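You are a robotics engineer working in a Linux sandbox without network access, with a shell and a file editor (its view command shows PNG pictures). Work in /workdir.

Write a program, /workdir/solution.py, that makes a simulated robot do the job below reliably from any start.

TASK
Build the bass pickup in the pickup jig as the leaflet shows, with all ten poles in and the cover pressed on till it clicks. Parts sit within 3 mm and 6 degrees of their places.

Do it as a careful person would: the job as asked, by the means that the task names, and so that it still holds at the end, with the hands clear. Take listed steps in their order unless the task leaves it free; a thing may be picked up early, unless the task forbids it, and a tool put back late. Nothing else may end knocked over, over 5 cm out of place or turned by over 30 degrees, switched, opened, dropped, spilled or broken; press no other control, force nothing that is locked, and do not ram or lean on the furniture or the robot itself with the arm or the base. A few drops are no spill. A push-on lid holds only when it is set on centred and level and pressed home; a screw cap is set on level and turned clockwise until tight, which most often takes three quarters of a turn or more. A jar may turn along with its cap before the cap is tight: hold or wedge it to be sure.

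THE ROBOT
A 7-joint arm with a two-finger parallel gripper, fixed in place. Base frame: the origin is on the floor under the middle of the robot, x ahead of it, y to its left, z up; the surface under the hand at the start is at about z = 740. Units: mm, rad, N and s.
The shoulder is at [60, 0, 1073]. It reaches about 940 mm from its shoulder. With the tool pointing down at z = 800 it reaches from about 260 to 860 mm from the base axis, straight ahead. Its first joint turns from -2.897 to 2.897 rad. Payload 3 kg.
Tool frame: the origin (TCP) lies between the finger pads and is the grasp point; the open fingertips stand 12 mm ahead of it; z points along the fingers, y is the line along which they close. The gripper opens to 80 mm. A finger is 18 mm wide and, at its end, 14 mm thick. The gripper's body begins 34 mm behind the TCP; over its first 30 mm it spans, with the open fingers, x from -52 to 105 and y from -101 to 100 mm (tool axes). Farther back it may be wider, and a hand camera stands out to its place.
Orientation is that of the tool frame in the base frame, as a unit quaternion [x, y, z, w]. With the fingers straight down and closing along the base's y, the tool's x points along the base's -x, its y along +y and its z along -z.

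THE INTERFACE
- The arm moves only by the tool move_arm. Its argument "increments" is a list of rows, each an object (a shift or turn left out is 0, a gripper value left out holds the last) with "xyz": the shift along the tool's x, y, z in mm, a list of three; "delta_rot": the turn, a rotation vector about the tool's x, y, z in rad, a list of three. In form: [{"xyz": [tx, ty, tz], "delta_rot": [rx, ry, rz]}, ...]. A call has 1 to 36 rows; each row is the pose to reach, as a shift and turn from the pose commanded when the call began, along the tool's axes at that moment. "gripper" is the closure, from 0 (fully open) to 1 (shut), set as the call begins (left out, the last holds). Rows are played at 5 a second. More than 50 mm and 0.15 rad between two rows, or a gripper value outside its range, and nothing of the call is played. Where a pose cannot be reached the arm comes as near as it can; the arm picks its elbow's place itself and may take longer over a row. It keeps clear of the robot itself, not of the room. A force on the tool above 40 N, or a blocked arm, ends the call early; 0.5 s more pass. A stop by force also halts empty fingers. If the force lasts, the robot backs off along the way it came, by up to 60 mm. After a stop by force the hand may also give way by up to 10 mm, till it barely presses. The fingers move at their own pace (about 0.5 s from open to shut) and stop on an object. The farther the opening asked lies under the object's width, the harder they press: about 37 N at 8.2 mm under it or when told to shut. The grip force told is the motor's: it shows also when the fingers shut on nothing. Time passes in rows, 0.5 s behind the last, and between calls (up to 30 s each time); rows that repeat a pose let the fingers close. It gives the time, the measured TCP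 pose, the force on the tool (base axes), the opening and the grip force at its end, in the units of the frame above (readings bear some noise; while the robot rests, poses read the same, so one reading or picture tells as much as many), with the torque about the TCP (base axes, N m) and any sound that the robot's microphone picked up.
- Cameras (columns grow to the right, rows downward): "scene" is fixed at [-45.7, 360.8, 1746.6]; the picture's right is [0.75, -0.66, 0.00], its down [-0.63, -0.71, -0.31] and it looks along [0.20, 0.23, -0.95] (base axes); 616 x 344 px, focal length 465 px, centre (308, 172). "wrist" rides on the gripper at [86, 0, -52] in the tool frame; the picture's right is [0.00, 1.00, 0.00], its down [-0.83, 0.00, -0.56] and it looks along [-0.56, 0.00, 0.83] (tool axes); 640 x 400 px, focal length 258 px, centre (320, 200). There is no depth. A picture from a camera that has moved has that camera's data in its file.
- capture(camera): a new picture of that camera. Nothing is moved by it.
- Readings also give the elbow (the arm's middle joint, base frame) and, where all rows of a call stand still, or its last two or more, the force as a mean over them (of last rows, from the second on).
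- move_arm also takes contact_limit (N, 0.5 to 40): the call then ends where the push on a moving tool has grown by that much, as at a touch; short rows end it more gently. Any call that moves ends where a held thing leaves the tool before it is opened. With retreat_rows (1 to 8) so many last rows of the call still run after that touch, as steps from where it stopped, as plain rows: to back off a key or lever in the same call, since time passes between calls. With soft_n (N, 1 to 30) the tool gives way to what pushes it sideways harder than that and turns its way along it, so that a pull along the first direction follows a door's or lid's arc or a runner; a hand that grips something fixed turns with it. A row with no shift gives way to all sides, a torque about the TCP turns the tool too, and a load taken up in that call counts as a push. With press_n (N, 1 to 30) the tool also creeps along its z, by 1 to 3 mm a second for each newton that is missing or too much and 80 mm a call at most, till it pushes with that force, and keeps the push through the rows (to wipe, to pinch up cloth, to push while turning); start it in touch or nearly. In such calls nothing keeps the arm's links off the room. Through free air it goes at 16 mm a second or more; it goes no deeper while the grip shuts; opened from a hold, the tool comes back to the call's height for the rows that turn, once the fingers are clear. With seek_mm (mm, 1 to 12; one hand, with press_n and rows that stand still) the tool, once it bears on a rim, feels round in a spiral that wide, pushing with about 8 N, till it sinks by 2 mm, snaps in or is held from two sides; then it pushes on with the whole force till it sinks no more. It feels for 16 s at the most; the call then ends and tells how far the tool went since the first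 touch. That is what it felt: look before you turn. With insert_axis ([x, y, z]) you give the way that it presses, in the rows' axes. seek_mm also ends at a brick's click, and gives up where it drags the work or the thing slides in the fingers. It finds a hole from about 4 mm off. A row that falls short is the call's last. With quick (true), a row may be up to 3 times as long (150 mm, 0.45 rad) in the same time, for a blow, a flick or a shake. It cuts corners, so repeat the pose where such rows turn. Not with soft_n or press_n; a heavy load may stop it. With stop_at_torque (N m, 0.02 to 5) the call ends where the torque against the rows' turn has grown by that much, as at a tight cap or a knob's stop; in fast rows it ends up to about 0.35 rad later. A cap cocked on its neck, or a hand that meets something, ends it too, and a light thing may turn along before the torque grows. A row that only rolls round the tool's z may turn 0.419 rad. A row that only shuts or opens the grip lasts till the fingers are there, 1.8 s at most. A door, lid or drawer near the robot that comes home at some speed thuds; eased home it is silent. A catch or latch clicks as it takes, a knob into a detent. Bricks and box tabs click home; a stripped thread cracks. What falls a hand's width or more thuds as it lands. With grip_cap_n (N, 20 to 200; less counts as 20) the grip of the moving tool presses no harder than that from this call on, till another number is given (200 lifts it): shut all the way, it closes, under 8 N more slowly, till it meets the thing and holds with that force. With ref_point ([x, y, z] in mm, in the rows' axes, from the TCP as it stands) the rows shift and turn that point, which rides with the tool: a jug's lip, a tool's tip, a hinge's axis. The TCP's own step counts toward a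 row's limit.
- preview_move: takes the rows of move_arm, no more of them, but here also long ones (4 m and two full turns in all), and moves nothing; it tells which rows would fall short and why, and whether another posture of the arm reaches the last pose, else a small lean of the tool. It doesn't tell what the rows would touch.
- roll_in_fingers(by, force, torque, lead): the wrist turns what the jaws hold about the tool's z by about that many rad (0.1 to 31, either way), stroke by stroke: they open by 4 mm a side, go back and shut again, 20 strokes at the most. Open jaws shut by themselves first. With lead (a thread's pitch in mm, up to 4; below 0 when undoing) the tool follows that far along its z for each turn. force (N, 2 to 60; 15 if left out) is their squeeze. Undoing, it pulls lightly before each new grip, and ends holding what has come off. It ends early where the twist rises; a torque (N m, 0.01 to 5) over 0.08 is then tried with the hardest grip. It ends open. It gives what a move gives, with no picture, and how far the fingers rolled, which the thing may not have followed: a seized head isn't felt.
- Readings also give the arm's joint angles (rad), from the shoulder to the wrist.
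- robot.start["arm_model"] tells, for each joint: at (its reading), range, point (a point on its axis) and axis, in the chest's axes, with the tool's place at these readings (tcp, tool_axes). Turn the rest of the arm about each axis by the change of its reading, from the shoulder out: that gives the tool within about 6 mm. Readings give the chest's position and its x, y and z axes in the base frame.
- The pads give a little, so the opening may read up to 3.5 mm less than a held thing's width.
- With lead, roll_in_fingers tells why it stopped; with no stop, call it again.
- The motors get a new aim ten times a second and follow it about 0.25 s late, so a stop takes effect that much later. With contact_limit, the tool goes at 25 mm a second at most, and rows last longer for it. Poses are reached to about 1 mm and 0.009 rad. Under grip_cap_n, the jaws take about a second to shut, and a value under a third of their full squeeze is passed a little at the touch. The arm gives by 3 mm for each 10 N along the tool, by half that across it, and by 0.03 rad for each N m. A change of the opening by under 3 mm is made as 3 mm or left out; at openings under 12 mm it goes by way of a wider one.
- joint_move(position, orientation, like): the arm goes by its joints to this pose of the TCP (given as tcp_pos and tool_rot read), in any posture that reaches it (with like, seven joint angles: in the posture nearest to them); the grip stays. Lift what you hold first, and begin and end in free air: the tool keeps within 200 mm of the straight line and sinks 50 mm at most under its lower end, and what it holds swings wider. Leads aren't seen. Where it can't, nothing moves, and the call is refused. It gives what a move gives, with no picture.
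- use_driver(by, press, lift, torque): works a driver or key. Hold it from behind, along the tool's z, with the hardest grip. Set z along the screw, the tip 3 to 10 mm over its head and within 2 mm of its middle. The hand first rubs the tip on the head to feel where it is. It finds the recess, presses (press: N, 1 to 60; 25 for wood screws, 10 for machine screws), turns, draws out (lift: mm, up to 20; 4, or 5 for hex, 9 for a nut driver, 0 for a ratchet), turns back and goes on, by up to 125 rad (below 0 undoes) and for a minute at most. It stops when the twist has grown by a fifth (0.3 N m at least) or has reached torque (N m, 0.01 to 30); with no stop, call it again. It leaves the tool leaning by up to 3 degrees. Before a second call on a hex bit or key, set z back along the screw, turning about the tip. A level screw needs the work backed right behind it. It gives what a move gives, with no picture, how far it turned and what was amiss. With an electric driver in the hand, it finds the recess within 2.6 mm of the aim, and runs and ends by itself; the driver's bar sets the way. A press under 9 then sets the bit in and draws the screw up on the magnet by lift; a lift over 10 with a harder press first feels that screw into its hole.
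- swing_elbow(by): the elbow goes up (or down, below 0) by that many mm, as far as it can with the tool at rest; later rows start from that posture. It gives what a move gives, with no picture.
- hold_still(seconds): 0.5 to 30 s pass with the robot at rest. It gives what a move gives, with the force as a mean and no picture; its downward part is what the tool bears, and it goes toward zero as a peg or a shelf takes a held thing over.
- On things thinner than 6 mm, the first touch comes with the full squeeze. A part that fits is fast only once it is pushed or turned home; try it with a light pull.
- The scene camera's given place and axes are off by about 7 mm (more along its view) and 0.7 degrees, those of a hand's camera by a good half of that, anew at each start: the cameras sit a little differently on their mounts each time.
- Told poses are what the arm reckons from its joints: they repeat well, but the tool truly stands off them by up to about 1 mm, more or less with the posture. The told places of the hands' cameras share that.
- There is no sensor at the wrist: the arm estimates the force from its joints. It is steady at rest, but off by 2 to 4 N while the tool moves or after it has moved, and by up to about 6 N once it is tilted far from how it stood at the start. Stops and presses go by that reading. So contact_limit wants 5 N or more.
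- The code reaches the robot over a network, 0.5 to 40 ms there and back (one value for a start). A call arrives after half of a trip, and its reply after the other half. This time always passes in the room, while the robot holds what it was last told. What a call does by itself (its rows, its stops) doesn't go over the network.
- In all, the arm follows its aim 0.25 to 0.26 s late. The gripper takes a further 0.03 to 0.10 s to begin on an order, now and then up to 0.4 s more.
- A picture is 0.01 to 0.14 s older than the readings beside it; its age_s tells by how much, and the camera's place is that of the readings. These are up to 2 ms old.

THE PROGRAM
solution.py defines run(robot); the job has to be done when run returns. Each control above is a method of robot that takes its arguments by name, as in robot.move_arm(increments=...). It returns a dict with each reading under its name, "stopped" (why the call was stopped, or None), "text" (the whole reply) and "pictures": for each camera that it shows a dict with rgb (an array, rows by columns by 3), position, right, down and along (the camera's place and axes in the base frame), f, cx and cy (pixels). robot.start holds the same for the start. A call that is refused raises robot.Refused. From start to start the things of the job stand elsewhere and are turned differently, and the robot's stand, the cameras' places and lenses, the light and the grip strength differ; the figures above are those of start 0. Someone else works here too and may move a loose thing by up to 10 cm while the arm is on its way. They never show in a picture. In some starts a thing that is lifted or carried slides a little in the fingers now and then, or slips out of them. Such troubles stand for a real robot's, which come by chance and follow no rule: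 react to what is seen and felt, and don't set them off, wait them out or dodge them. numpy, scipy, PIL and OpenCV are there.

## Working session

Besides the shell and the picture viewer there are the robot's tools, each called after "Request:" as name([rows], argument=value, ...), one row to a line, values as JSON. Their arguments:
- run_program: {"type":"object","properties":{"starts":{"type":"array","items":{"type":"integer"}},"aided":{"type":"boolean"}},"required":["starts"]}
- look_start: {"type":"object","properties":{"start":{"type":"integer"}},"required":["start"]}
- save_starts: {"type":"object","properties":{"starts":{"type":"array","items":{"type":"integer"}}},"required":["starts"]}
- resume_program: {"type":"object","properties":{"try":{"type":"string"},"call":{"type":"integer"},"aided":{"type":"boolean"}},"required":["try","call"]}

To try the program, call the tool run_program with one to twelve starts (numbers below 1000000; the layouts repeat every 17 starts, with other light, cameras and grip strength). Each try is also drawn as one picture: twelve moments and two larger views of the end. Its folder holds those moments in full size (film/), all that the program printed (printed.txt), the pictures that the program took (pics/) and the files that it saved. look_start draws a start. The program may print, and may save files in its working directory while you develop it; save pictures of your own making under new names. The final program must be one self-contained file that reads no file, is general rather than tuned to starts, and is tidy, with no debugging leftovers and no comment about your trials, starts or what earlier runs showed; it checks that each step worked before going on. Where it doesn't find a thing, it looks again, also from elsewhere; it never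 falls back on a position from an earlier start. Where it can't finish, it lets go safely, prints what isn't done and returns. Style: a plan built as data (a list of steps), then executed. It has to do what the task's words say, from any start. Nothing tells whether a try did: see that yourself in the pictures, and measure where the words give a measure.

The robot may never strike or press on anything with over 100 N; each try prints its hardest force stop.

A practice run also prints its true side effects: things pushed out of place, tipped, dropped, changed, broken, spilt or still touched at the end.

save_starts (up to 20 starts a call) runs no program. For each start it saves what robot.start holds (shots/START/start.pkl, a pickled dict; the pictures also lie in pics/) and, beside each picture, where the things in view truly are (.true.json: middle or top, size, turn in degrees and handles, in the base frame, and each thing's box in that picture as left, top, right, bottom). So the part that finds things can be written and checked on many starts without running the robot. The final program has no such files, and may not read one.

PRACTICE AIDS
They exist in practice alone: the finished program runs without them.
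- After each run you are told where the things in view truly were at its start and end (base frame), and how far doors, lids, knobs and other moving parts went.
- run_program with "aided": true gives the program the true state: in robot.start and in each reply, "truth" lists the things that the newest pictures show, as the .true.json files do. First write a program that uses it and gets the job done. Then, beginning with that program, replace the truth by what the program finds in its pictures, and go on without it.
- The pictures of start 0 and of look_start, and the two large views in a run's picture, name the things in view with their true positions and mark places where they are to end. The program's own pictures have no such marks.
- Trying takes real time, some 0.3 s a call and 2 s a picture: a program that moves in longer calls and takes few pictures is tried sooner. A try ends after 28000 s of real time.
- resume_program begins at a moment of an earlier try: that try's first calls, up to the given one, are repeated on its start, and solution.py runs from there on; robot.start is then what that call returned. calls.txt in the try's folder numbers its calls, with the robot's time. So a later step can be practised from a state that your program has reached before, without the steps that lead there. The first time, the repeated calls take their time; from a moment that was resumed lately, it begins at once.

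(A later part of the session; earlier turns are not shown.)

```bash
cd /workdir; cat src/7_job.py
```

```text
# ---------------------------------------------------------------------------- the job

# A seat is a part's place in the jig's frame.
Seat = namedtuple("Seat", "shape x y z")

PLATE_SEAT = Seat(PLATE, 0, 0, 16)
COIL_SEATS = [Seat(COIL, 0, y, 19) for y in (ROW, -ROW)]
POLE_SEATS = [Seat(POLE, x, y, 29) for y in (ROW, -ROW) for x in HOLES]
COVER_SEAT = Seat(COVER, 0, 0, 19.5)
BENCH_Z, HOVER = 740, 45

# Bearings at which the jig is looked for if the scene camera doesn't show it.
SWEEP = (45, 80, 110, 80, 45, 10, -25, -55, -20, 15)
# Spots about the jig at which the wrist camera looks for parts.
NEAR_SPOTS = [(x, -135) for x in (-255, -85, 85, 255)] + [(x, 100) for x in (255, 85, -85, -255)]
FAR_SPOTS = [(-330, -20), (-260, -290), (0, -270), (260, -290), (380, -120), (380, 110), (170, 0), (0, 0), (-170, 0)]
# Offsets from a hole's seen place at which a pole is tried.
PROBES = [(0, 0), (1, 0), (-1, 0), (0, 1), (0, -1), (2, 0), (-2, 0),
          (1.2, 1), (-1.2, -1), (1.2, -1), (-1.2, 1), (3, 0), (-3, 0)]


class Job:
    """The steps of the job and what they share: the arm, the bench and the thing in the hand.

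    The stack is the jig's frame, moved by the play that the parts have in it. The grip is the held
    thing's pose in the tool frame, the sight is that pose as the wrist camera last saw it.
    """

    def __init__(self, robot):
        self.robot, self.arm = robot, Arm(robot)
        self.bench = self.stack = self.held = self.grip = self.sight = None
        self.surveyed, self.setbacks = False, 0
        self.random = np.random.default_rng(1)

    # ---- getting about

    def room(self, pose, opening):
        points = [fingers_at(pose, opening), apply(pose, HAND_POINTS)]
        if self.held:
            line = np.linspace(-1, 1, 9)
            body = self.held.shape.body
            points.append(apply(pose @ self.grip, np.vstack([body * [along, 1, 1] for along in line])))
        points = np.vstack(points)
        return min(self.bench.clearance(points), points[:, 2].min() - self.bench.level)

    def travel(self, target, opening=None):
        """Goes to a pose, at the least height at which the hand and its load clear everything."""
        if self.arm.twisted and not self.held:
            self.arm.go(raised(self.arm.aim, max(self.bench.level + 170 - self.arm.aim[2, 3], 0)))
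            self.arm.untwist(hand_pose(apply(self.bench.jig.pose, [0, -20, 200]), self.bench.back))
        start, widest = self.arm.aim, max(self.arm.opening, opening or 0)
        for height in min(start[2, 3], target[2, 3]) + np.arange(0, 300, 10):
            up, over = (raised(pose, max(0, height - pose[2, 3])) for pose in (start, target))
            if all(self.room(pose, widest) > 9 for pose in path(up, over, 12, 6)):
                break
        if opening is not None and up[2, 3] > start[2, 3]:
            self.arm.go(up)
        self.arm.go(up, over, target, stride=28 if self.held else 40, opening=opening)

    def view(self, point, yaw, pitch, distance, opening=80):
        self.travel(viewpoint(point, yaw, pitch, distance), opening)
        return self.arm.look()

    def choose(self, options, further_cost, what):
        """The cheapest option that the arm reaches; after setbacks, chance brings in other ones."""
        def cost(option):
            turning = abs(lean_and_yaw(option.pose)[1] - lean_and_yaw(self.arm.aim)[1])
            return further_cost(option) + turning / 400 + self.random.uniform(0, min(self.setbacks, 3) / 2)

        for option in islice(ranked(options, cost), 12):
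            if self.arm.can_reach(raised(option.pose, HOVER), option.pose):
                return option
        raise Trouble(f"found no way to {what}")

    # ---- finding things

    def find_jig(self):
        scene = Picture(self.robot.capture(camera="scene")["pictures"]["scene"])
        hints = [pose for _, pose in match(JIG, [scene], Grid(shift(300, 200, BENCH_Z), 600, 700, 3))]
        hints += [turn("z", angle) @ shift(620, 0, BENCH_Z) for angle in SWEEP]
        for point in [hint[:3, 3] for hint in hints if 350 < gap(hint, np.eye(4)) < 850]:
            self.arm.go(viewpoint(point, bearing(point), -15, 400), opening=80)
            picture = self.arm.look()
            for _, guess in match(JIG, [picture], Grid(shift(*point), 330, 330, 2), 2):
                pose, share = measure(JIG.outlines, guess, [picture], (10, 10, 5, 1, 1, 5))
                if share > 0.6:
                    facing_away = abs(wrap(heading(pose[:, 1]) - bearing(pose[:3, 3]))) < 90
                    self.bench = Bench(levelled(pose) @ turn("z", 0 if facing_away else 180))
                    return
        raise Trouble("the jig is nowhere to be seen")

    def calibrate_camera(self):
        top, back = apply(self.bench.jig.pose, [0, 0, 16]), self.bench.back
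        views = ((-75, 0), (0, -25), (0, 15), (90, -25), (90, 0), (170, 0))
        pictures = [self.view(top, back + yaw, pitch, 165) for yaw, pitch in views]
        self.arm.eye, self.stack = calibrate(pictures, self.bench.jig.pose)
        self.bench = Bench(self.stack)

    def survey(self, *earlier):
        """Looks over the bench, and farther out while anything is missing; after setbacks from other sides."""
        pictures, scatter = list(earlier), 25 * (self.setbacks > 1)
        for spots, half_sides in ((NEAR_SPOTS, (440, 320)), (FAR_SPOTS, (520, 420))):
            for spot in spots:
                u, v, yaw = self.random.uniform(-scatter, scatter, 3)
                point = apply(self.bench.jig.pose @ shift(u, v), [*spot, 0])
                pictures.append(self.view(point, self.bench.back + yaw, -15, 250))
            self.bench.survey(pictures, *half_sides)
            for pole in self.bench.maybe_poles[:8]:
                with suppress(Trouble):
                    if self.bench.lacks_pole(pole.pose):
                        self.look_closely(pole)
                        self.bench.loose.append(pole)
                        self.bench.map_clutter(pictures)
            if not any(self.bench.missing(shape) for shape in (PLATE, COIL, COVER, POLE)):
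                break
        self.surveyed = True

    def seat_pose(self, seat):
        return (self.bench.jig.pose if seat is PLATE_SEAT else self.stack) @ shift(seat.x, seat.y, seat.z)

    def look_again(self, thing, picture, least_share=0.55):
        """A loose thing's pose in a near picture."""
        outlines, starts, radii = thing.shape.outlines, [thing.pose], (5, 3, 2, 2)
        if thing.shape is not POLE:
            spread, radii = (4, 4, 2, 2, 2, 4), (14, 9, 6, 4, 3, 2, 2)
        else:
            starts += [shift(*offset) @ thing.pose for offset in circle(0, 0, 0, 2.5, 6)]
            spread = (2, 2, 0, 0, 0, 0)
            if lying(thing.pose):
                starts = [start @ turn("x", angle) for start in starts for angle in (0, -12, 12)]
                outlines, spread = outlines[1:], (0, 2, 2, 8, 0, 0)
        pose, share = max((measure(outlines, start, [picture], spread, radii=radii) for start in starts), key=by_share)
        if share < least_share:
            if thing.shape is POLE:
                self.bench.no_poles.append(thing.pose)
            raise Trouble(f"the {thing.shape.name} is not where it was")
        return levelled(pose) if tilt(pose) < 3 else pose

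    def look_closely(self, pole):
        """Measures a pole from near by: a lying one from straight above, a standing one at a slant."""
        pitch = -25 if lying(pole.pose) else -5
        options = [Option(distance / 20, viewpoint(pole.pose[:3, 3], self.bench.back + yaw, pitch, distance), 80)
                   for yaw in range(-90, 181, 45) for distance in (150, 185)]
        view = self.choose(options, lambda option: 0 if self.room(option.pose, 80) > 15 else np.inf, "look at the pole")
        self.travel(view.pose, 80)
        pole.pose = self.look_again(pole, self.arm.look(), 0.67)

    def sight_in_hand(self, picture, guess):
        """The held part's pose in the tool frame as a picture shows it; the guess if it shows too little."""
        shape, tries = self.held.shape, [(picture.tool @ guess, 0.55)]
        if shape is POLE:
            starts, spread, radii = [shift(z=-slide) for slide in (0, 2, 4, 6)], (0.3, 0.3, 2, 1, 1, 0), (4, 3, 2, 2)
        else:
            starts = [shift(z=-slide) @ turn("y", pivot) for slide in (0, 3) for pivot in (0, -7, 7)]
            spread, radii = (3, 0.7, 3, 3, 5, 1), (16, 10, 6, 4, 3, 3)
        for start in starts:
            tries.append(measure(shape.outlines, picture.tool @ guess @ start, [picture], spread, radii=radii))
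            if tries[1][1] > 0.7:
                break
        return inv(picture.tool) @ max(tries, key=by_share)[0]

    def follow_slide(self, picture):
        """Corrects the grip by as much as the held part has moved in the picture since it was taken."""
        sight, body = self.sight_in_hand(picture, self.sight), self.held.shape.body
        before, now = (picture.project(apply(picture.tool @ pose, body)) for pose in (self.sight, sight))
        if np.linalg.norm(now - before, axis=1).max() > 3:
            self.grip, self.sight = sight @ inv(self.sight) @ self.grip, sight

    def look_at_holes(self, pictures, rows):
        """Measures the coils in these rows; the stack has a little play in the jig."""
        outlines = [line._replace(points=line.points + [0, y, 19]) for y in rows
                    for x, line in zip_longest(HOLES, COIL.outlines) if Seat(POLE, x, y, 29) not in self.bench.built]
        hidden = [apply(thing.pose, prism(circle(0, 0, 10, POLE_RADIUS), 5))
                  for thing in self.bench.built.values() if thing.shape is POLE]
        if self.held:
            hidden.append(apply(pictures[0].tool @ self.grip, self.held.shape.body))
        pose, share = measure(outlines, self.bench.jig.pose, pictures, (1.5, 1.5, 0, 0, 0, 1), hidden)
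        if share < 0.45:
            raise Trouble("can't make out the coil's holes")
        self.restack(pose)

    def restack(self, stack):
        for thing in self.bench.built.values():
            thing.pose = stack @ inv(self.stack) @ thing.pose
        self.stack = stack

    def hole_is_empty(self, seat, picture):
        """An empty hole is far darker than the coil around it."""
        rings = apply(self.seat_pose(seat), [circle(0, 0, 4.8, radius) for radius in (2.2, 8)])
        hole, around = np.median(picture.sample(picture.rgb, picture.project(rings)).mean(axis=2), axis=1)
        return hole < 0.3 * around

    def pole_excess(self, seat, picture):
        """By how much the pole in a seat sticks out too far; None if no pole stands there."""
        pose = self.seat_pose(seat)
        shares = {excess: measure(stub(excess), pose, [picture], (1, 1, 0, 0, 0, 0), radii=(4, 3, 2, 2))[1]
                  for excess in range(0, 16, 3)}
        excess = max(shares, key=shares.get)
        return excess if shares[excess] > 0.7 and not self.hole_is_empty(seat, picture) else None

    def look_at_stack(self):
        """Pictures of the jig from straight above and from the front; after setbacks from other sides."""
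        middle = apply(self.bench.jig.pose, [0, 0, 30])
        yaw = self.bench.back + self.random.uniform(-25, 25) * (self.setbacks > 1)
        return [self.view(middle, yaw, pitch, distance) for pitch, distance in ((-25, 150), (5, 135))]

    def confirm_part(self, seat, pictures):
        """Takes a part as built if the pictures show it in its seat.

        From above, glare hides the colours; from the front, the cover's sides mirror the jig.
        """
        wanted = self.bench.jig.pose @ shift(seat.x, seat.y, seat.z)
        coloured = self.bench.has_colour(seat.shape, wanted, pictures[1:])
        pictures = pictures[:1] if seat is COVER_SEAT else pictures
        pose, share = measure(seat.shape.outlines, wanted, pictures, (2, 2, 3, 2, 2, 2))
        self.bench.built.pop(seat, None)
        if share < 0.6 or displacement(seat.shape, wanted, pose) > 3.5 or not coloured:
            return False
        pose, _ = measure(seat.shape.outlines, wanted, pictures, (2, 2, 0, 0, 0, 2))
        self.restack(pose @ shift(-seat.x, -seat.y, -seat.z))
        self.bench.built[seat] = Thing(seat.shape, pose)
        return True

    def count_poles(self, pictures):
        self.look_at_holes(pictures, (ROW, -ROW))
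        for seat in POLE_SEATS:
            self.bench.built.pop(seat, None)
            if (excess := self.pole_excess(seat, pictures[1])) is not None:
                self.bench.built[seat] = Thing(POLE, raised(self.seat_pose(seat), excess))

    def is_proud(self, seat):
        return self.bench.built[seat].pose[2, 3] > self.seat_pose(seat)[2, 3] + 1

    # ---- taking and putting down

    def grasps(self, thing, depth):
        if thing.shape is not POLE:
            return part_grasps(thing, SHALLOW if thing.shape is FALLEN_COIL else depth, self.bench.level)
        return chain(swinging_grasps(thing), freeing_grasps(thing)) if lying(thing.pose) else standing_grasps(thing)

    def depth(self, seat):
        """How far the fingers reach down a part; beside a coil that is in, there is no room for them."""
        if seat.shape is COIL and any(other in self.bench.built for other in COIL_SEATS):
            return SHALLOW
        return {PLATE: 4.8, POLE: 7.5}.get(seat.shape, 10)

    def easiest(self, seat):
        """The loose part for a seat that is in the way there, or else the easiest to take."""
        def cost(thing):
            grasps = ranked(self.grasps(thing, self.depth(seat)), lambda option: tightness(self.bench, option, [thing]))
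            return next((grasp.cost for grasp in grasps), np.inf)

        things, costs = sorted(self.bench.parts(seat.shape), key=lambda thing: gap(thing.pose, self.stack)), []
        if not things:
            raise Trouble(f"no loose {seat.shape.name} is to be seen")
        for thing in things:
            costs.append(cost(thing))
            if costs[-1] < 1 or gap(thing.pose, self.stack) < 55:
                break
        return things[int(np.argmin(costs))]

    def pick(self, thing, depth):
        """Takes a thing up after a last look: at a lying pole from straight above, else from over the grasp."""
        rolling = thing.shape is POLE and lying(thing.pose)
        if rolling:
            self.look_closely(thing)
        for _ in range(3):
            grasp = self.choose(self.grasps(thing, depth), lambda option: tightness(self.bench, option, [thing]),
                                f"take the {thing.shape.name}")
            self.travel(raised(grasp.pose, HOVER), grasp.opening)
            before = thing.pose
            if not rolling:
                thing.pose = self.look_again(thing, self.arm.look())
            if displacement(thing.shape, before, thing.pose) < 5:
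                break
        target = above(thing.pose @ inv(before) @ grasp.pose, grasp.width, self.bench.level + 0.8)
        if self.arm.lower(target, 12) > 1.5:
            raise Trouble(f"something is in the fingers' way at the {thing.shape.name}")
        self.arm.grip(grasp.width)
        self.bench.loose.remove(thing)
        self.held, self.grip = thing, inv(target) @ thing.pose
        self.grip[::2, 3] = (inv(self.arm.tool) @ thing.pose)[::2, 3]
        if not grasp.makeshift:
            self.sight = self.sight_in_hand(self.arm.look(), self.grip)
        self.arm.go(raised(self.arm.aim, 25), stride=10)
        return grasp

    def fetch(self, seat):
        """Ends with a part for the seat in the hand, held such that it can be fitted."""
        thing = self.easiest(seat)
        for _ in range(5):
            grasp = self.pick(thing, self.depth(seat))
            if grasp.swing:
                self.stand_up(grasp.swing)
            elif grasp.makeshift:
                self.set_aside()
            elif thing.shape is FALLEN_COIL:
                self.roll_over()
            else:
                return
        raise Trouble(f"can't get a good hold of the {thing.shape.name}")

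    def put_down(self, option, pose):
        """Lowers the held thing till it rests, and lets go."""
        self.travel(raised(option.pose, 25))
        self.arm.lower(raised(option.pose, -1.5), 8)
        self.arm.release(option.opening)
        self.held.pose = pose
        self.bench.loose.append(self.held)
        self.held, back = None, self.arm.aim @ shift(z=-10)
        self.arm.go(back, raised(back, 25), stride=10)

    def set_aside(self):
        """Puts the held thing on a free, handy piece of the bench."""
        shape, opening, now = self.held.shape, self.arm.opening + 12, self.arm.aim @ self.grip
        resting = shift(*now[:3, 3]) if shape is POLE else levelled(now)
        if shape is POLE and lying(now):
            resting = resting @ turn("z", heading(now[:, 2])) @ turn("y", 90)
        height = resting[2, 3] - apply(resting, shape.body)[:, 2].min()
        axis, options = heading(resting[:, 2 if lying(resting) else 0]), []
        for u, v, flip in product(range(-260, 261, 20), range(-220, 121, 20), (-90, 90)):
            spot = apply(self.bench.jig.pose, [u, v, height])
            move = shift(*spot) @ turn("z", bearing(spot) + flip - axis) @ shift(*-now[:3, 3])
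            cost = gap(move @ now, now) / 150 + abs(gap(move @ now, shift(*SHOULDER)) - 560) / 150
            options.append(Option(cost, above(move @ self.arm.aim, opening, self.bench.level + 0.8), opening))

        def crowding(option):
            around = apply(shift(*(option.pose @ self.grip)[:2, 3], self.bench.level + 5),
                           np.vstack([circle(0, 0, 0, radius, 24) for radius in (0, 20, 40, 55, 70)]))
            return tightness(self.bench, option) + 100 / max(self.bench.clearance(around), 1e-3) - 100 / 30

        option = self.choose(options, crowding, f"put the {shape.name} down")
        move = option.pose @ inv(self.arm.aim)
        pose = move @ resting
        pose[2, 3] = self.bench.level + height
        self.put_down(option, pose)

    def stand_up(self, swing):
        """Swings the held pole upright and stands it near an edge of the jig or the block.

        There the slanted hand has room below it. What lean is left, the pole loses by itself.
        """
        foot = self.arm.aim[:3, :3] @ [np.sign(swing), 0, 0]
        grip = self.grip @ turn("x", 180 * ((self.arm.aim @ self.grip)[:3, 2] @ foot > 0))
        grip = grip @ turn("z", heading(grip[1, :2]) - 90)
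        spots = [apply(self.bench.jig.pose, [x, y, 16]) for x, y in product((-76, 76), (-18, 0, 18))]
        spots += [apply(self.bench.jig.pose, [x, -42, 16]) for x in (-15, 15)]
        spots += [apply(block.pose, [x, y, 18]) for block in self.bench.parts(BLOCK)
                  for x, y in [(-76, 0), (76, 0), *product((-48, -16, 16, 48), (-36, 36))]]
        options = []
        for spot, yaw, lean in product(spots, range(0, 360, 15), (0, 5, 10, 14)):
            from_foot = shift(z=POLE_LENGTH / 2 + lean / 12) @ inv(grip)
            leaning = [shift(*spot) @ turn("z", yaw) @ turn("y", side * lean) @ from_foot for side in (-1, 1)]
            pose = min(leaning, key=lambda pose: pose[2, 2])
            outward = pose[:2, 2] @ (spot - SHOULDER)[:2] / np.linalg.norm((spot - SHOULDER)[:2])
            cost = (lean / 8) ** 2 + 4 * max(abs(outward + 0.1) - 0.3, 0) + gap(pose, self.arm.aim) / 400
            options.append(Option(cost, pose, 22))
        option = self.choose(options, lambda option: tightness(self.bench, option), "stand the pole up")
        bottom = apply(option.pose @ grip, [0, 0, -POLE_LENGTH / 2])
        chosen = min(spots, key=lambda spot: np.linalg.norm(spot - bottom))
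        self.put_down(option, raised(shift(*chosen), POLE_LENGTH / 2))

    def roll_over(self):
        """Sets the held coil on one edge on the block, leaning so far that it tips onto its face when let go."""
        spots = [(0, x, y) for x, y in product((-30, 0, 30), (-15, 0, 15))] + [(90, 0, y) for y in (25, 40, 55)]
        edges = [block.pose @ turn("z", yaw + flip) @ shift(x, y, BLOCK.height)
                 for block in self.bench.parts(BLOCK) for yaw, x, y in spots for flip in (0, 180)]
        leaning = turn("x", -41) @ shift(0, -FALLEN_COIL.half[1])
        options = [Option(0, edge @ leaning @ turn("z", flip) @ inv(self.grip), 24)
                   for edge, flip in product(edges, (0, 180))]
        option = self.choose(options, lambda option: tightness(self.bench, option), "roll the coil over")
        edge = edges[np.argmin([gap(edge @ leaning, option.pose @ self.grip) for edge in edges])]
        coil = self.held
        self.put_down(option, edge @ shift(0, COIL.half[1]))
        coil.shape = COIL

    # ---- fitting

    def line_up(self, seat):
        """Brings the held part over its seat and lines it up by sight.

        Gives the tool pose that would seat it, and how far above that the fingers have to stay. The
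        second coil leans away from the first, which lets it down farther.
        """
        opening, hover = self.arm.opening + 7, 29 if seat.shape is POLE else 30
        lean = -7 * np.sign(seat.y) * (self.depth(seat) == SHALLOW)

        def seating(angle):
            return self.seat_pose(seat) @ turn("x", lean) @ turn("z", angle) @ inv(self.grip)

        def drop(pose):
            return next((lift for lift in np.arange(0, 25, 0.5)
                         if self.bench.clearance(fingers_at(raised(pose, lift), opening)) > 0.5), np.inf)

        def cost(option):
            lift = drop(option.pose)
            return lift / 8 + tightness(self.bench, option._replace(pose=raised(option.pose, min(lift, 25) + 8)))

        options = [Option(0, seating(angle), opening) for angle in range(0, 360, 10 if seat.shape is POLE else 180)]
        tool = self.choose(options, cost, f"fit the {seat.shape.name}").pose
        angle = heading((inv(seating(0) @ self.grip) @ tool @ self.grip)[:, 0])
        for _ in range(4):
            self.travel(raised(tool, hover))
            picture = self.arm.look()
            self.follow_slide(picture)
            if seat.shape is POLE:
                self.look_at_holes([picture], [seat.y])
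                if not self.hole_is_empty(seat, picture):
                    raise Trouble("the hole is not free")
            before, tool = tool, seating(angle)
            if displacement(seat.shape, before @ self.grip, tool @ self.grip) < 2.5:
                return tool, drop(tool)
        raise Trouble(f"the {seat.shape.name} doesn't keep still in the fingers")

    def let_go(self):
        self.arm.release(self.arm.opening + 7.5)
        self.held = None
        self.arm.go(raised(self.arm.aim, 36), stride=10)

    def fit_part(self, seat):
        if seat in self.bench.built:
            return
        self.fetch(seat)
        self.arm.clicked = False
        for _ in range(3):
            tool, drop = self.line_up(seat)
            if drop > 8:
                raise Trouble(f"held like this, the {seat.shape.name} can't be set low enough")
            short = self.arm.lower(raised(tool, drop - 2), 20 if seat is COVER_SEAT else 10) - 2
            if 1.5 < short < (19 if seat is COVER_SEAT else 8):
                self.arm.feel_in(3)
                short = self.arm.tool[2, 3] - tool[2, 3] - drop
            if short < 2 and gap(self.arm.tool, tool) < 3.5:
                break
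            self.arm.go(raised(self.arm.aim, 15), stride=10)
        else:
            raise Trouble(f"the {seat.shape.name} doesn't go into its place")
        self.let_go()
        if not self.confirm_part(seat, self.look_at_stack()):
            raise Trouble(f"the {seat.shape.name} doesn't sit right")

    def fit_pole(self, seat):
        if seat not in self.bench.built:
            self.insert_pole(seat)
        if self.is_proud(seat):
            self.press_pole(seat)

    def insert_pole(self, seat):
        """Where the pole meets the rim, it is lifted and tried a little aside: rubbing would tip it in the fingers."""
        self.fetch(seat)
        tool, drop = self.line_up(seat)
        drop = min(drop, 10)
        for aside in PROBES:
            target = shift(*apply(turn("z", heading(tool[:, 0])), [*aside, drop])) @ tool
            height = drop + self.arm.lower(target, 19 - drop, force=11)
            if height < 11:
                break
            if height > 18:
                raise Trouble("something lies over the hole")
            self.arm.go(raised(self.arm.aim, 4))
        else:
            raise Trouble("the pole doesn't go into its hole")
        self.let_go()
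        self.bench.built[seat] = Thing(POLE, self.seat_pose(seat))
        if self.pole_excess(seat, self.arm.look()) != 0:
            self.count_poles(self.look_at_stack())
        if seat not in self.bench.built:
            raise Trouble("the pole is not in its hole")

    def press_pole(self, seat):
        pose = tips_at(apply(self.seat_pose(seat), [0, 0, POLE_LENGTH / 2]), self.bench.back, 0, 0)
        self.travel(raised(pose, 25), 0)
        self.arm.lower(raised(pose, -1), 16)
        self.arm.play([self.arm.aim] * 10, press_n=25)
        self.arm.go(raised(self.arm.aim, 36), stride=10)
        self.count_poles(self.look_at_stack())

    def check_poles(self):
        """Makes sure that all ten poles are in and down before the cover hides the coils."""
        self.count_poles(self.look_at_stack())
        for seat in POLE_SEATS:
            self.fit_pole(seat)
        if any(seat not in self.bench.built or self.is_proud(seat) for seat in POLE_SEATS):
            raise Trouble("not all poles are down in their holes")

    def press_cover(self):
        """Presses on both long rims of the cover, a little harder each time, till it clicks."""
        top = apply(self.seat_pose(COVER_SEAT), [0, 0, COVER.height])
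        options = [Option(0, tips_at(top, heading(self.stack[:, 0]) + flip, 0, 0), 38) for flip in (0, 180)]
        pose = self.choose(options, lambda option: 0, "press the cover").pose
        self.travel(raised(pose, 20), 38)
        self.arm.lower(raised(pose, -1), 8)
        while not self.arm.clicked and self.arm.aim[2, 3] > pose[2, 3] - 18:
            if self.arm.play([raised(self.arm.aim, -0.5), raised(self.arm.aim, -1.0)]):
                break
        self.arm.go(raised(pose, 30), stride=8)
        if not self.arm.clicked:
            raise Trouble("the cover didn't click")

    def clear_hand(self):
        if not self.confirm_part(COVER_SEAT, self.look_at_stack()):
            raise Trouble("the cover doesn't sit right")
        self.arm.go(raised(self.arm.aim, 80))

    # ---- after a setback

    def free_hand(self):
        """Gets the hand up and empty, without dropping anything."""
        if not self.arm.held_width:
            self.held = None
            self.arm.release(max(self.arm.opening + 6, 16))
        if self.bench and self.arm.tool[2, 3] < self.bench.level + 90:
            self.arm.go(raised(self.arm.aim, 35), stride=10)
        if self.held:
            self.set_aside()

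    def take_stock(self):
        """Sees afresh what is in the jig and what lies about."""
        built, pictures = self.bench.built, self.look_at_stack()
        if all(seat in built for seat in POLE_SEATS):
            self.confirm_part(COVER_SEAT, pictures)
        elif all(seat in built for seat in COIL_SEATS):
            self.count_poles(pictures)
        elif PLATE_SEAT in built:
            for seat in COIL_SEATS:
                self.confirm_part(seat, pictures)
        else:
            self.confirm_part(PLATE_SEAT, pictures)
        self.survey(*pictures)


Step = namedtuple("Step", "what action arguments", defaults=[()])

PLAN = [
    Step("find the jig", Job.find_jig),
    Step("calibrate the wrist camera", Job.calibrate_camera),
    Step("find the parts", Job.survey),
    Step("lay the baseplate in the jig", Job.fit_part, [PLATE_SEAT]),
    *[Step(f"set coil {number} on its pins", Job.fit_part, [seat]) for number, seat in enumerate(COIL_SEATS, 1)],
    *[Step(f"put in pole {number}", Job.fit_pole, [seat]) for number, seat in enumerate(POLE_SEATS, 1)],
    Step("check the poles", Job.check_poles),
    Step("set the cover on", Job.fit_part, [COVER_SEAT]),
    Step("press the cover till it clicks", Job.press_cover),
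    Step("check the cover and clear the hand", Job.clear_hand),
]
ATTEMPTS = 8


def carry_out(job, step):
    """Tries a step, taking stock after each setback; tells whether it worked."""
    for job.setbacks in range(ATTEMPTS):
        try:
            if job.setbacks:
                job.free_hand()
                if job.surveyed:
                    job.take_stock()
            step.action(job, *step.arguments)
            return True
        except (Trouble, job.robot.Refused, np.linalg.LinAlgError, cv2.error) as trouble:
            print(f"{step.what}: {trouble}")
    return False


def run(robot):
    job = Job(robot)
    for index, step in enumerate(PLAN):
        if not carry_out(job, step):
            with suppress(Trouble, robot.Refused):
                job.free_hand()
            print("Not done:", "; ".join(rest.what for rest in PLAN[index:]))
            return
    print("The pickup is built and its cover has clicked.")
```

```bash
cd /workdir; ls runs | tail -15; cat runs/027_start73/calls.txt | head -40; cat runs/027_start73/log.txt | cut -c1-260 | head -70; cat dev.py
```

```text
024_start57
025_start59
026_start62
027_start63
027_start64
027_start65
027_start66
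027_start67
027_start68
027_start69
027_start70
027_start71
027_start72
027_start73
027_start74
1 0.0 s capture
2 6.1 s move_arm
3 6.2 s capture
4 8.1 s move_arm
5 9.3 s move_arm
6 10.2 s move_arm
7 11.4 s move_arm
8 12.4 s move_arm
9 13.6 s move_arm
10 14.5 s move_arm
11 15.7 s move_arm
12 16.6 s move_arm
13 17.8 s move_arm
14 18.8 s move_arm
15 19.9 s move_arm
16 20.9 s move_arm
17 22.1 s move_arm
18 23.0 s move_arm
19 24.2 s move_arm
[   0.0] STEP find the jig [ 1.1 -0.6  0.9  2.4  0.5  1.2  1.7]
[   6.1]    go: [ -39.7  494.6 1071.1] yaw54 p-7.2 r-5.2 w80.0 F[ 0.3 -0.8  0.3]  ["out of reach, approached as far as the arm can: row 10 (row 10: the arm would meet the robot's body; short by 21.0 mm and 0.105 rad)"]
[   6.1]    find_jig pic0 share 0.99 d(tool) [ 3.56 -0.46 -5.77] rot [ 0.3 -0.4 -0. ] at [ 51.3 604.8 746.2]
[   6.1]   jig [ 51.29 604.77 746.19] 89.99511811152809
[   6.1] STEP calibrate the wrist camera [-0.1 -1.3  1.2  2.   1.1  1.9  0. ]
[   8.1] PRINT calibrate the wrist camera: it found no way there; nothing moved
[  10.2] PRINT calibrate the wrist camera: it found no way there; nothing moved
[  12.4] PRINT calibrate the wrist camera: it found no way there; nothing moved
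[  14.5] PRINT calibrate the wrist camera: it found no way there; nothing moved
[  16.6] PRINT calibrate the wrist camera: it found no way there; nothing moved
[  18.8] PRINT calibrate the wrist camera: it found no way there; nothing moved
[  20.9] PRINT calibrate the wrist camera: it found no way there; nothing moved
[  23.0] PRINT calibrate the wrist camera: it found no way there; nothing moved
[  24.2] PRINT Not done: calibrate the wrist camera; find the parts; lay the baseplate in the jig; set coil 1 on its pins; set coil 2 on its pins; put in pole 1; put in pole 2; put in pole 3; put in pole 4; put in pole 5; put in pole 6; put in pole 7; put in p
[  24.2] cpu 3.1352069580000004 pictures 1 calls 17


# ======== development wrapper (not part of the final program)
import pickle, time, traceback, sys
np.set_printoptions(precision=2, suppress=True, linewidth=170)
LOG=open('log.txt','w'); SHOTS=[]; STATE={'clock':0}
def L(*a): print(f"[{STATE['clock']:6.1f}]",*a,file=LOG,flush=True)
def desc(T):
    lean,yaw=lean_and_yaw(T)
    return f"{T[:3,3].round(1)} yaw{yaw:.0f} p{-np.degrees(np.arcsin(T[2,0])):.1f} r{np.degrees(np.arcsin(T[2,1])):.1f}"
def wrapm(cls,name,after):
    f=getattr(cls,name)
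    def g(self,*a,**k):
        r=f(self,*a,**k)
        try: after(self,r,*a,**k)
        except Exception as e: L('logger',name,repr(e))
        return r
    setattr(cls,name,g)
_measure=measure
def measure(outlines,guess,pictures,spread,*a,**k):
    pose,share=_measure(outlines,guess,pictures,spread,*a,**k)
    who=sys._getframe(1).f_code.co_name
    if who in('<listcomp>','<lambda>','<dictcomp>'): who=sys._getframe(2).f_code.co_name
    if who=='<genexpr>': who=sys._getframe(2).f_code.co_name
    if (len(pictures)==1 and who not in('pole_excess','look_again','count_poles')) or who in('confirm_part','look_at_holes'):
        d=inv(pictures[0].tool)[:3,:3]@(pose[:3,3]-guess[:3,3]); r=Rotation.from_matrix((inv(guess)@pose)[:3,:3]).as_rotvec(True)
        L(f"   {who} pic{getattr(pictures[0],'n',-1)} share {share:.2f} d(tool) {d} rot {r.round(1)} at {pose[:3,3].round(1)}")
    for p in pictures:
        if hasattr(p,'n'): SHOTS[p.n]['fits'].append((who,[(o.points,o.solid) for o in outlines],pose,share))
    return pose,share
def _look(self):
    r=self.robot.capture(camera="wrist"); data=r["pictures"]["wrist"]
    p=Picture(data,self.reading["tcp_pos"],self.opening,self.eye); p.n=len(SHOTS)
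    SHOTS.append(dict(data=data,tcp=self.reading["tcp_pos"],opening=self.opening,eye=self.eye,truth=r.get('truth'),fits=[],who=sys._getframe(1).f_code.co_name))
    return p
Arm.look=_look
_play=Arm.play
def play(self,poses,**o):
    try: return _play(self,poses,**o)
    finally:
        r=self.reading; STATE['clock']=r['clock']; STATE['calls']=STATE.get('calls',0)+1
        STATE.setdefault('J',[]).append((r['clock'],*r['joint angles'],*r['tcp_pos']))
        extra=[l for l in r['text'].split('\n') if any(k in l for k in('heard','first touch','out of reach'))]
        who=sys._getframe(1).f_code.co_name
        if r['stopped'] or extra or who in('press_cover','grip','feel_in','press_pole','arrive'):
            L(f"   {who}: {desc(self.tool)} w{self.opening:.1f} F{np.array(r['ft_force'])} {(r['stopped'] or '')[:60]} {extra}")
Arm.play=play
wrapm(Arm,'lower',lambda s,r,t,*a,**k:L(f"   lower -> short {r:.1f} miss(tool) {(inv(t)@s.tool)[:3,3]} at {desc(s.tool)} Fz {s.reading['ft_force'][2]}"))
wrapm(Job,'choose',lambda s,r,o,c,what:L(f"  choose {what}: cost {r.cost:.1f} {desc(r.pose)} open {r.opening:.0f} makeshift {r.makeshift} swing {r.swing} strain {strain(r.pose):.1f}"))
wrapm(Job,'survey',lambda s,r,*a:L('  survey',[(t.shape.name[:5]+'L'*bool(lying(t.pose)),*t.pose[:3,3].round().astype(int).tolist()) for t in s.bench.loose]))
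wrapm(Bench,'__init__',lambda s,r,j:L('  jig',j[:3,3],s.back))
def _la(s,r,t,p,*a):
    f=max([f for f in SHOTS[p.n]['fits'] if f[0]=='look_again'],key=lambda f:f[3])
    L(f"   look_again pic{p.n} share {f[3]:.2f} d(tool) {p.tool[:3,:3].T@(r-t.pose)[:3,3]} at {r[:3,3].round(1)} tilt {tilt(r):.0f}")
wrapm(Job,'look_again',_la)
wrapm(Bench,'has_colour',lambda s,r,sh,*a:r or L('   wrong colour',sh.name,a[0][:3,3]))
wrapm(Job,'line_up',lambda s,r,seat:L(f"  lined up {desc(r[0])} drop {r[1]} grip {s.grip[:3,3]}"))
wrapm(Job,'count_poles',lambda s,r,p:L('  poles',''.join('x' if q in s.bench.built else '.' for q in POLE_SEATS)))
wrapm(Job,'pole_excess',lambda s,r,q,p:(r or (r is None and sys._getframe(2).f_code.co_name=='insert_pole')) and L('  PROUD',r,q.x,q.y,'pic',p.n))
def _fs(s,r,p):
    tr=SHOTS[p.n]['truth']; now=apply(p.tool@s.grip,[0,0,0 if s.held.shape is POLE else s.held.shape.height/2]); t=''
    if tr:
        ms=[np.array(x['centre'],float) for x in tr if 'centre' in x]; m=min(ms,key=lambda q:np.linalg.norm(q-now)); t=f'truth-est (tool) {p.tool[:3,:3].T@(m-now)}'
    L('   follow_slide grip',s.grip[:3,3],t)
wrapm(Job,'follow_slide',_fs)
wrapm(Arm,'untwist',lambda s,r,p:L('  UNTWIST',np.array(s.reading['joint angles']),s.reading['text'][:100].replace('\n',' ')))
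_carry=carry_out
def carry_out(job,step):
    L('STEP',step.what,np.array(job.arm.reading['joint angles']).round(1)); STATE['job']=job; return _carry(job,step)
_print=print
def print(*a,**k):
    _print(*a,**k)
    if 'file' not in k: L('PRINT',*a)
_run=run
def run(robot):
    t=time.process_time()
    try: _run(robot)
    except Exception: L(traceback.format_exc()); raise
    finally:
        L('cpu',time.process_time()-t,'pictures',len(SHOTS),'calls',STATE.get('calls'))
        np.save('joints.npy',np.array(STATE.get('J',[])))
        pickle.dump(SHOTS,open('shots.pkl','wb'))
```

```bash
cd /workdir; ls runs/027_start73 runs/027_start73/film; grep -h "STEP find the jig\|STEP calibrate\|UNTWIST\|robot's body" runs/027_start*/log.txt | cut -c1-220
```

```text
runs/027_start73:
calls.txt
film
film.png
joints.npy
log.txt
pics
printed.txt
shots.pkl
solution.py

runs/027_start73/film:
00_0s.png
01_0s.png
02_0s.png
03_6s.png
04_6s.png
05_11s.png
06_11s.png
07_17s.png
08_17s.png
09_22s.png
10_22s.png
11_24s.png
[   0.0] STEP find the jig [ 1.5  0.1 -0.   2.2  0.   0.9  1.5]
[   5.3] STEP calibrate the wrist camera [ 1.   0.5 -0.2  1.4  0.1  1.5 -0.1]
[   0.0] STEP find the jig [ 0.9 -0.   0.   2.2  0.   0.9  1. ]
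[   5.4] STEP calibrate the wrist camera [ 1.2  0.3  0.3  1.7 -0.1  1.4  0.1]
[   0.0] STEP find the jig [ 0.4 -0.1 -0.5  2.3 -0.1  0.9 -0. ]
[   5.8] STEP calibrate the wrist camera [ 0.8  0.3 -0.   1.6  0.   1.4 -0. ]
[   0.0] STEP find the jig [ 0.7 -0.1  0.   2.2  0.   1.1  0.7]
[   4.3] STEP calibrate the wrist camera [ 0.6  0.3  0.   1.6 -0.   1.5  0. ]
[   0.0] STEP find the jig [ 0.9 -0.   0.   2.2  0.   1.   0.9]
[   5.5] STEP calibrate the wrist camera [ 1.1  0.3  0.3  1.6 -0.1  1.5  0.1]
[   0.0] STEP find the jig [ 1.1 -0.5  0.   2.7  0.   0.9  1.1]
[   5.6] STEP calibrate the wrist camera [ 1.3  0.3  0.2  1.7 -0.   1.4  0. ]
[   0.0] STEP find the jig [ 0.6 -0.2  0.   2.4  0.   1.   0.6]
[   4.3] STEP calibrate the wrist camera [ 0.6  0.3  0.1  1.6 -0.   1.4  0. ]
[   0.0] STEP find the jig [ 0.1 -0.1 -0.2  2.3 -0.   0.9 -0.1]
[   4.5] STEP calibrate the wrist camera [-0.2  0.5 -0.4  1.5  0.2  1.5 -0.1]
[   0.0] STEP find the jig [ 0.1 -0.4  0.   2.4  0.   1.1  0.1]
[   3.8] STEP calibrate the wrist camera [ 0.   0.  -0.1  2.   0.   1.4 -0. ]
[   0.0] STEP find the jig [0.8 0.  0.  2.3 0.  0.8 0.8]
[   5.4] STEP calibrate the wrist camera [ 1.1  0.3  0.4  1.7 -0.1  1.4  0.1]
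[   0.0] STEP find the jig [ 1.1 -0.6  0.9  2.4  0.5  1.2  1.7]
[   6.1]    go: [ -39.7  494.6 1071.1] yaw54 p-7.2 r-5.2 w80.0 F[ 0.3 -0.8  0.3]  ["out of reach, approached as far as the arm can: row 10 (row 10: the arm would meet the robot's body; short by 21.0 mm and 0.105 rad)"]
[   6.1] STEP calibrate the wrist camera [-0.1 -1.3  1.2  2.   1.1  1.9  0. ]
[   0.0] STEP find the jig [ 0.3 -0.2  0.   2.5  0.   0.9  0.3]
[   4.5] STEP calibrate the wrist camera [ 0.5  0.3  0.2  1.7 -0.1  1.4  0. ]
```

```bash
cd /workdir; grep -c "UNTWIST" runs/0*/log.txt | grep -v ":0" ; grep -l "robot's body" runs/0*/log.txt; ls shots | tr '\n' ' '
```

```text
runs/015_start0/log.txt:7
runs/015_start1/log.txt:1
runs/015_start11/log.txt:2
runs/015_start14/log.txt:1
runs/015_start4/log.txt:6
runs/015_start5/log.txt:1
runs/016_start0/log.txt:3
runs/016_start11/log.txt:3
runs/020_start51/log.txt:2
runs/020_start54/log.txt:2
runs/020_start55/log.txt:2
runs/020_start56/log.txt:1
runs/021_start55/log.txt:1
runs/021_start57/log.txt:2
runs/021_start59/log.txt:3
runs/021_start60/log.txt:1
runs/023_start59/log.txt
runs/027_start73/log.txt
0 1 10 11 12 13 14 15 16 2 3 4 5 6 7 8 9 
```

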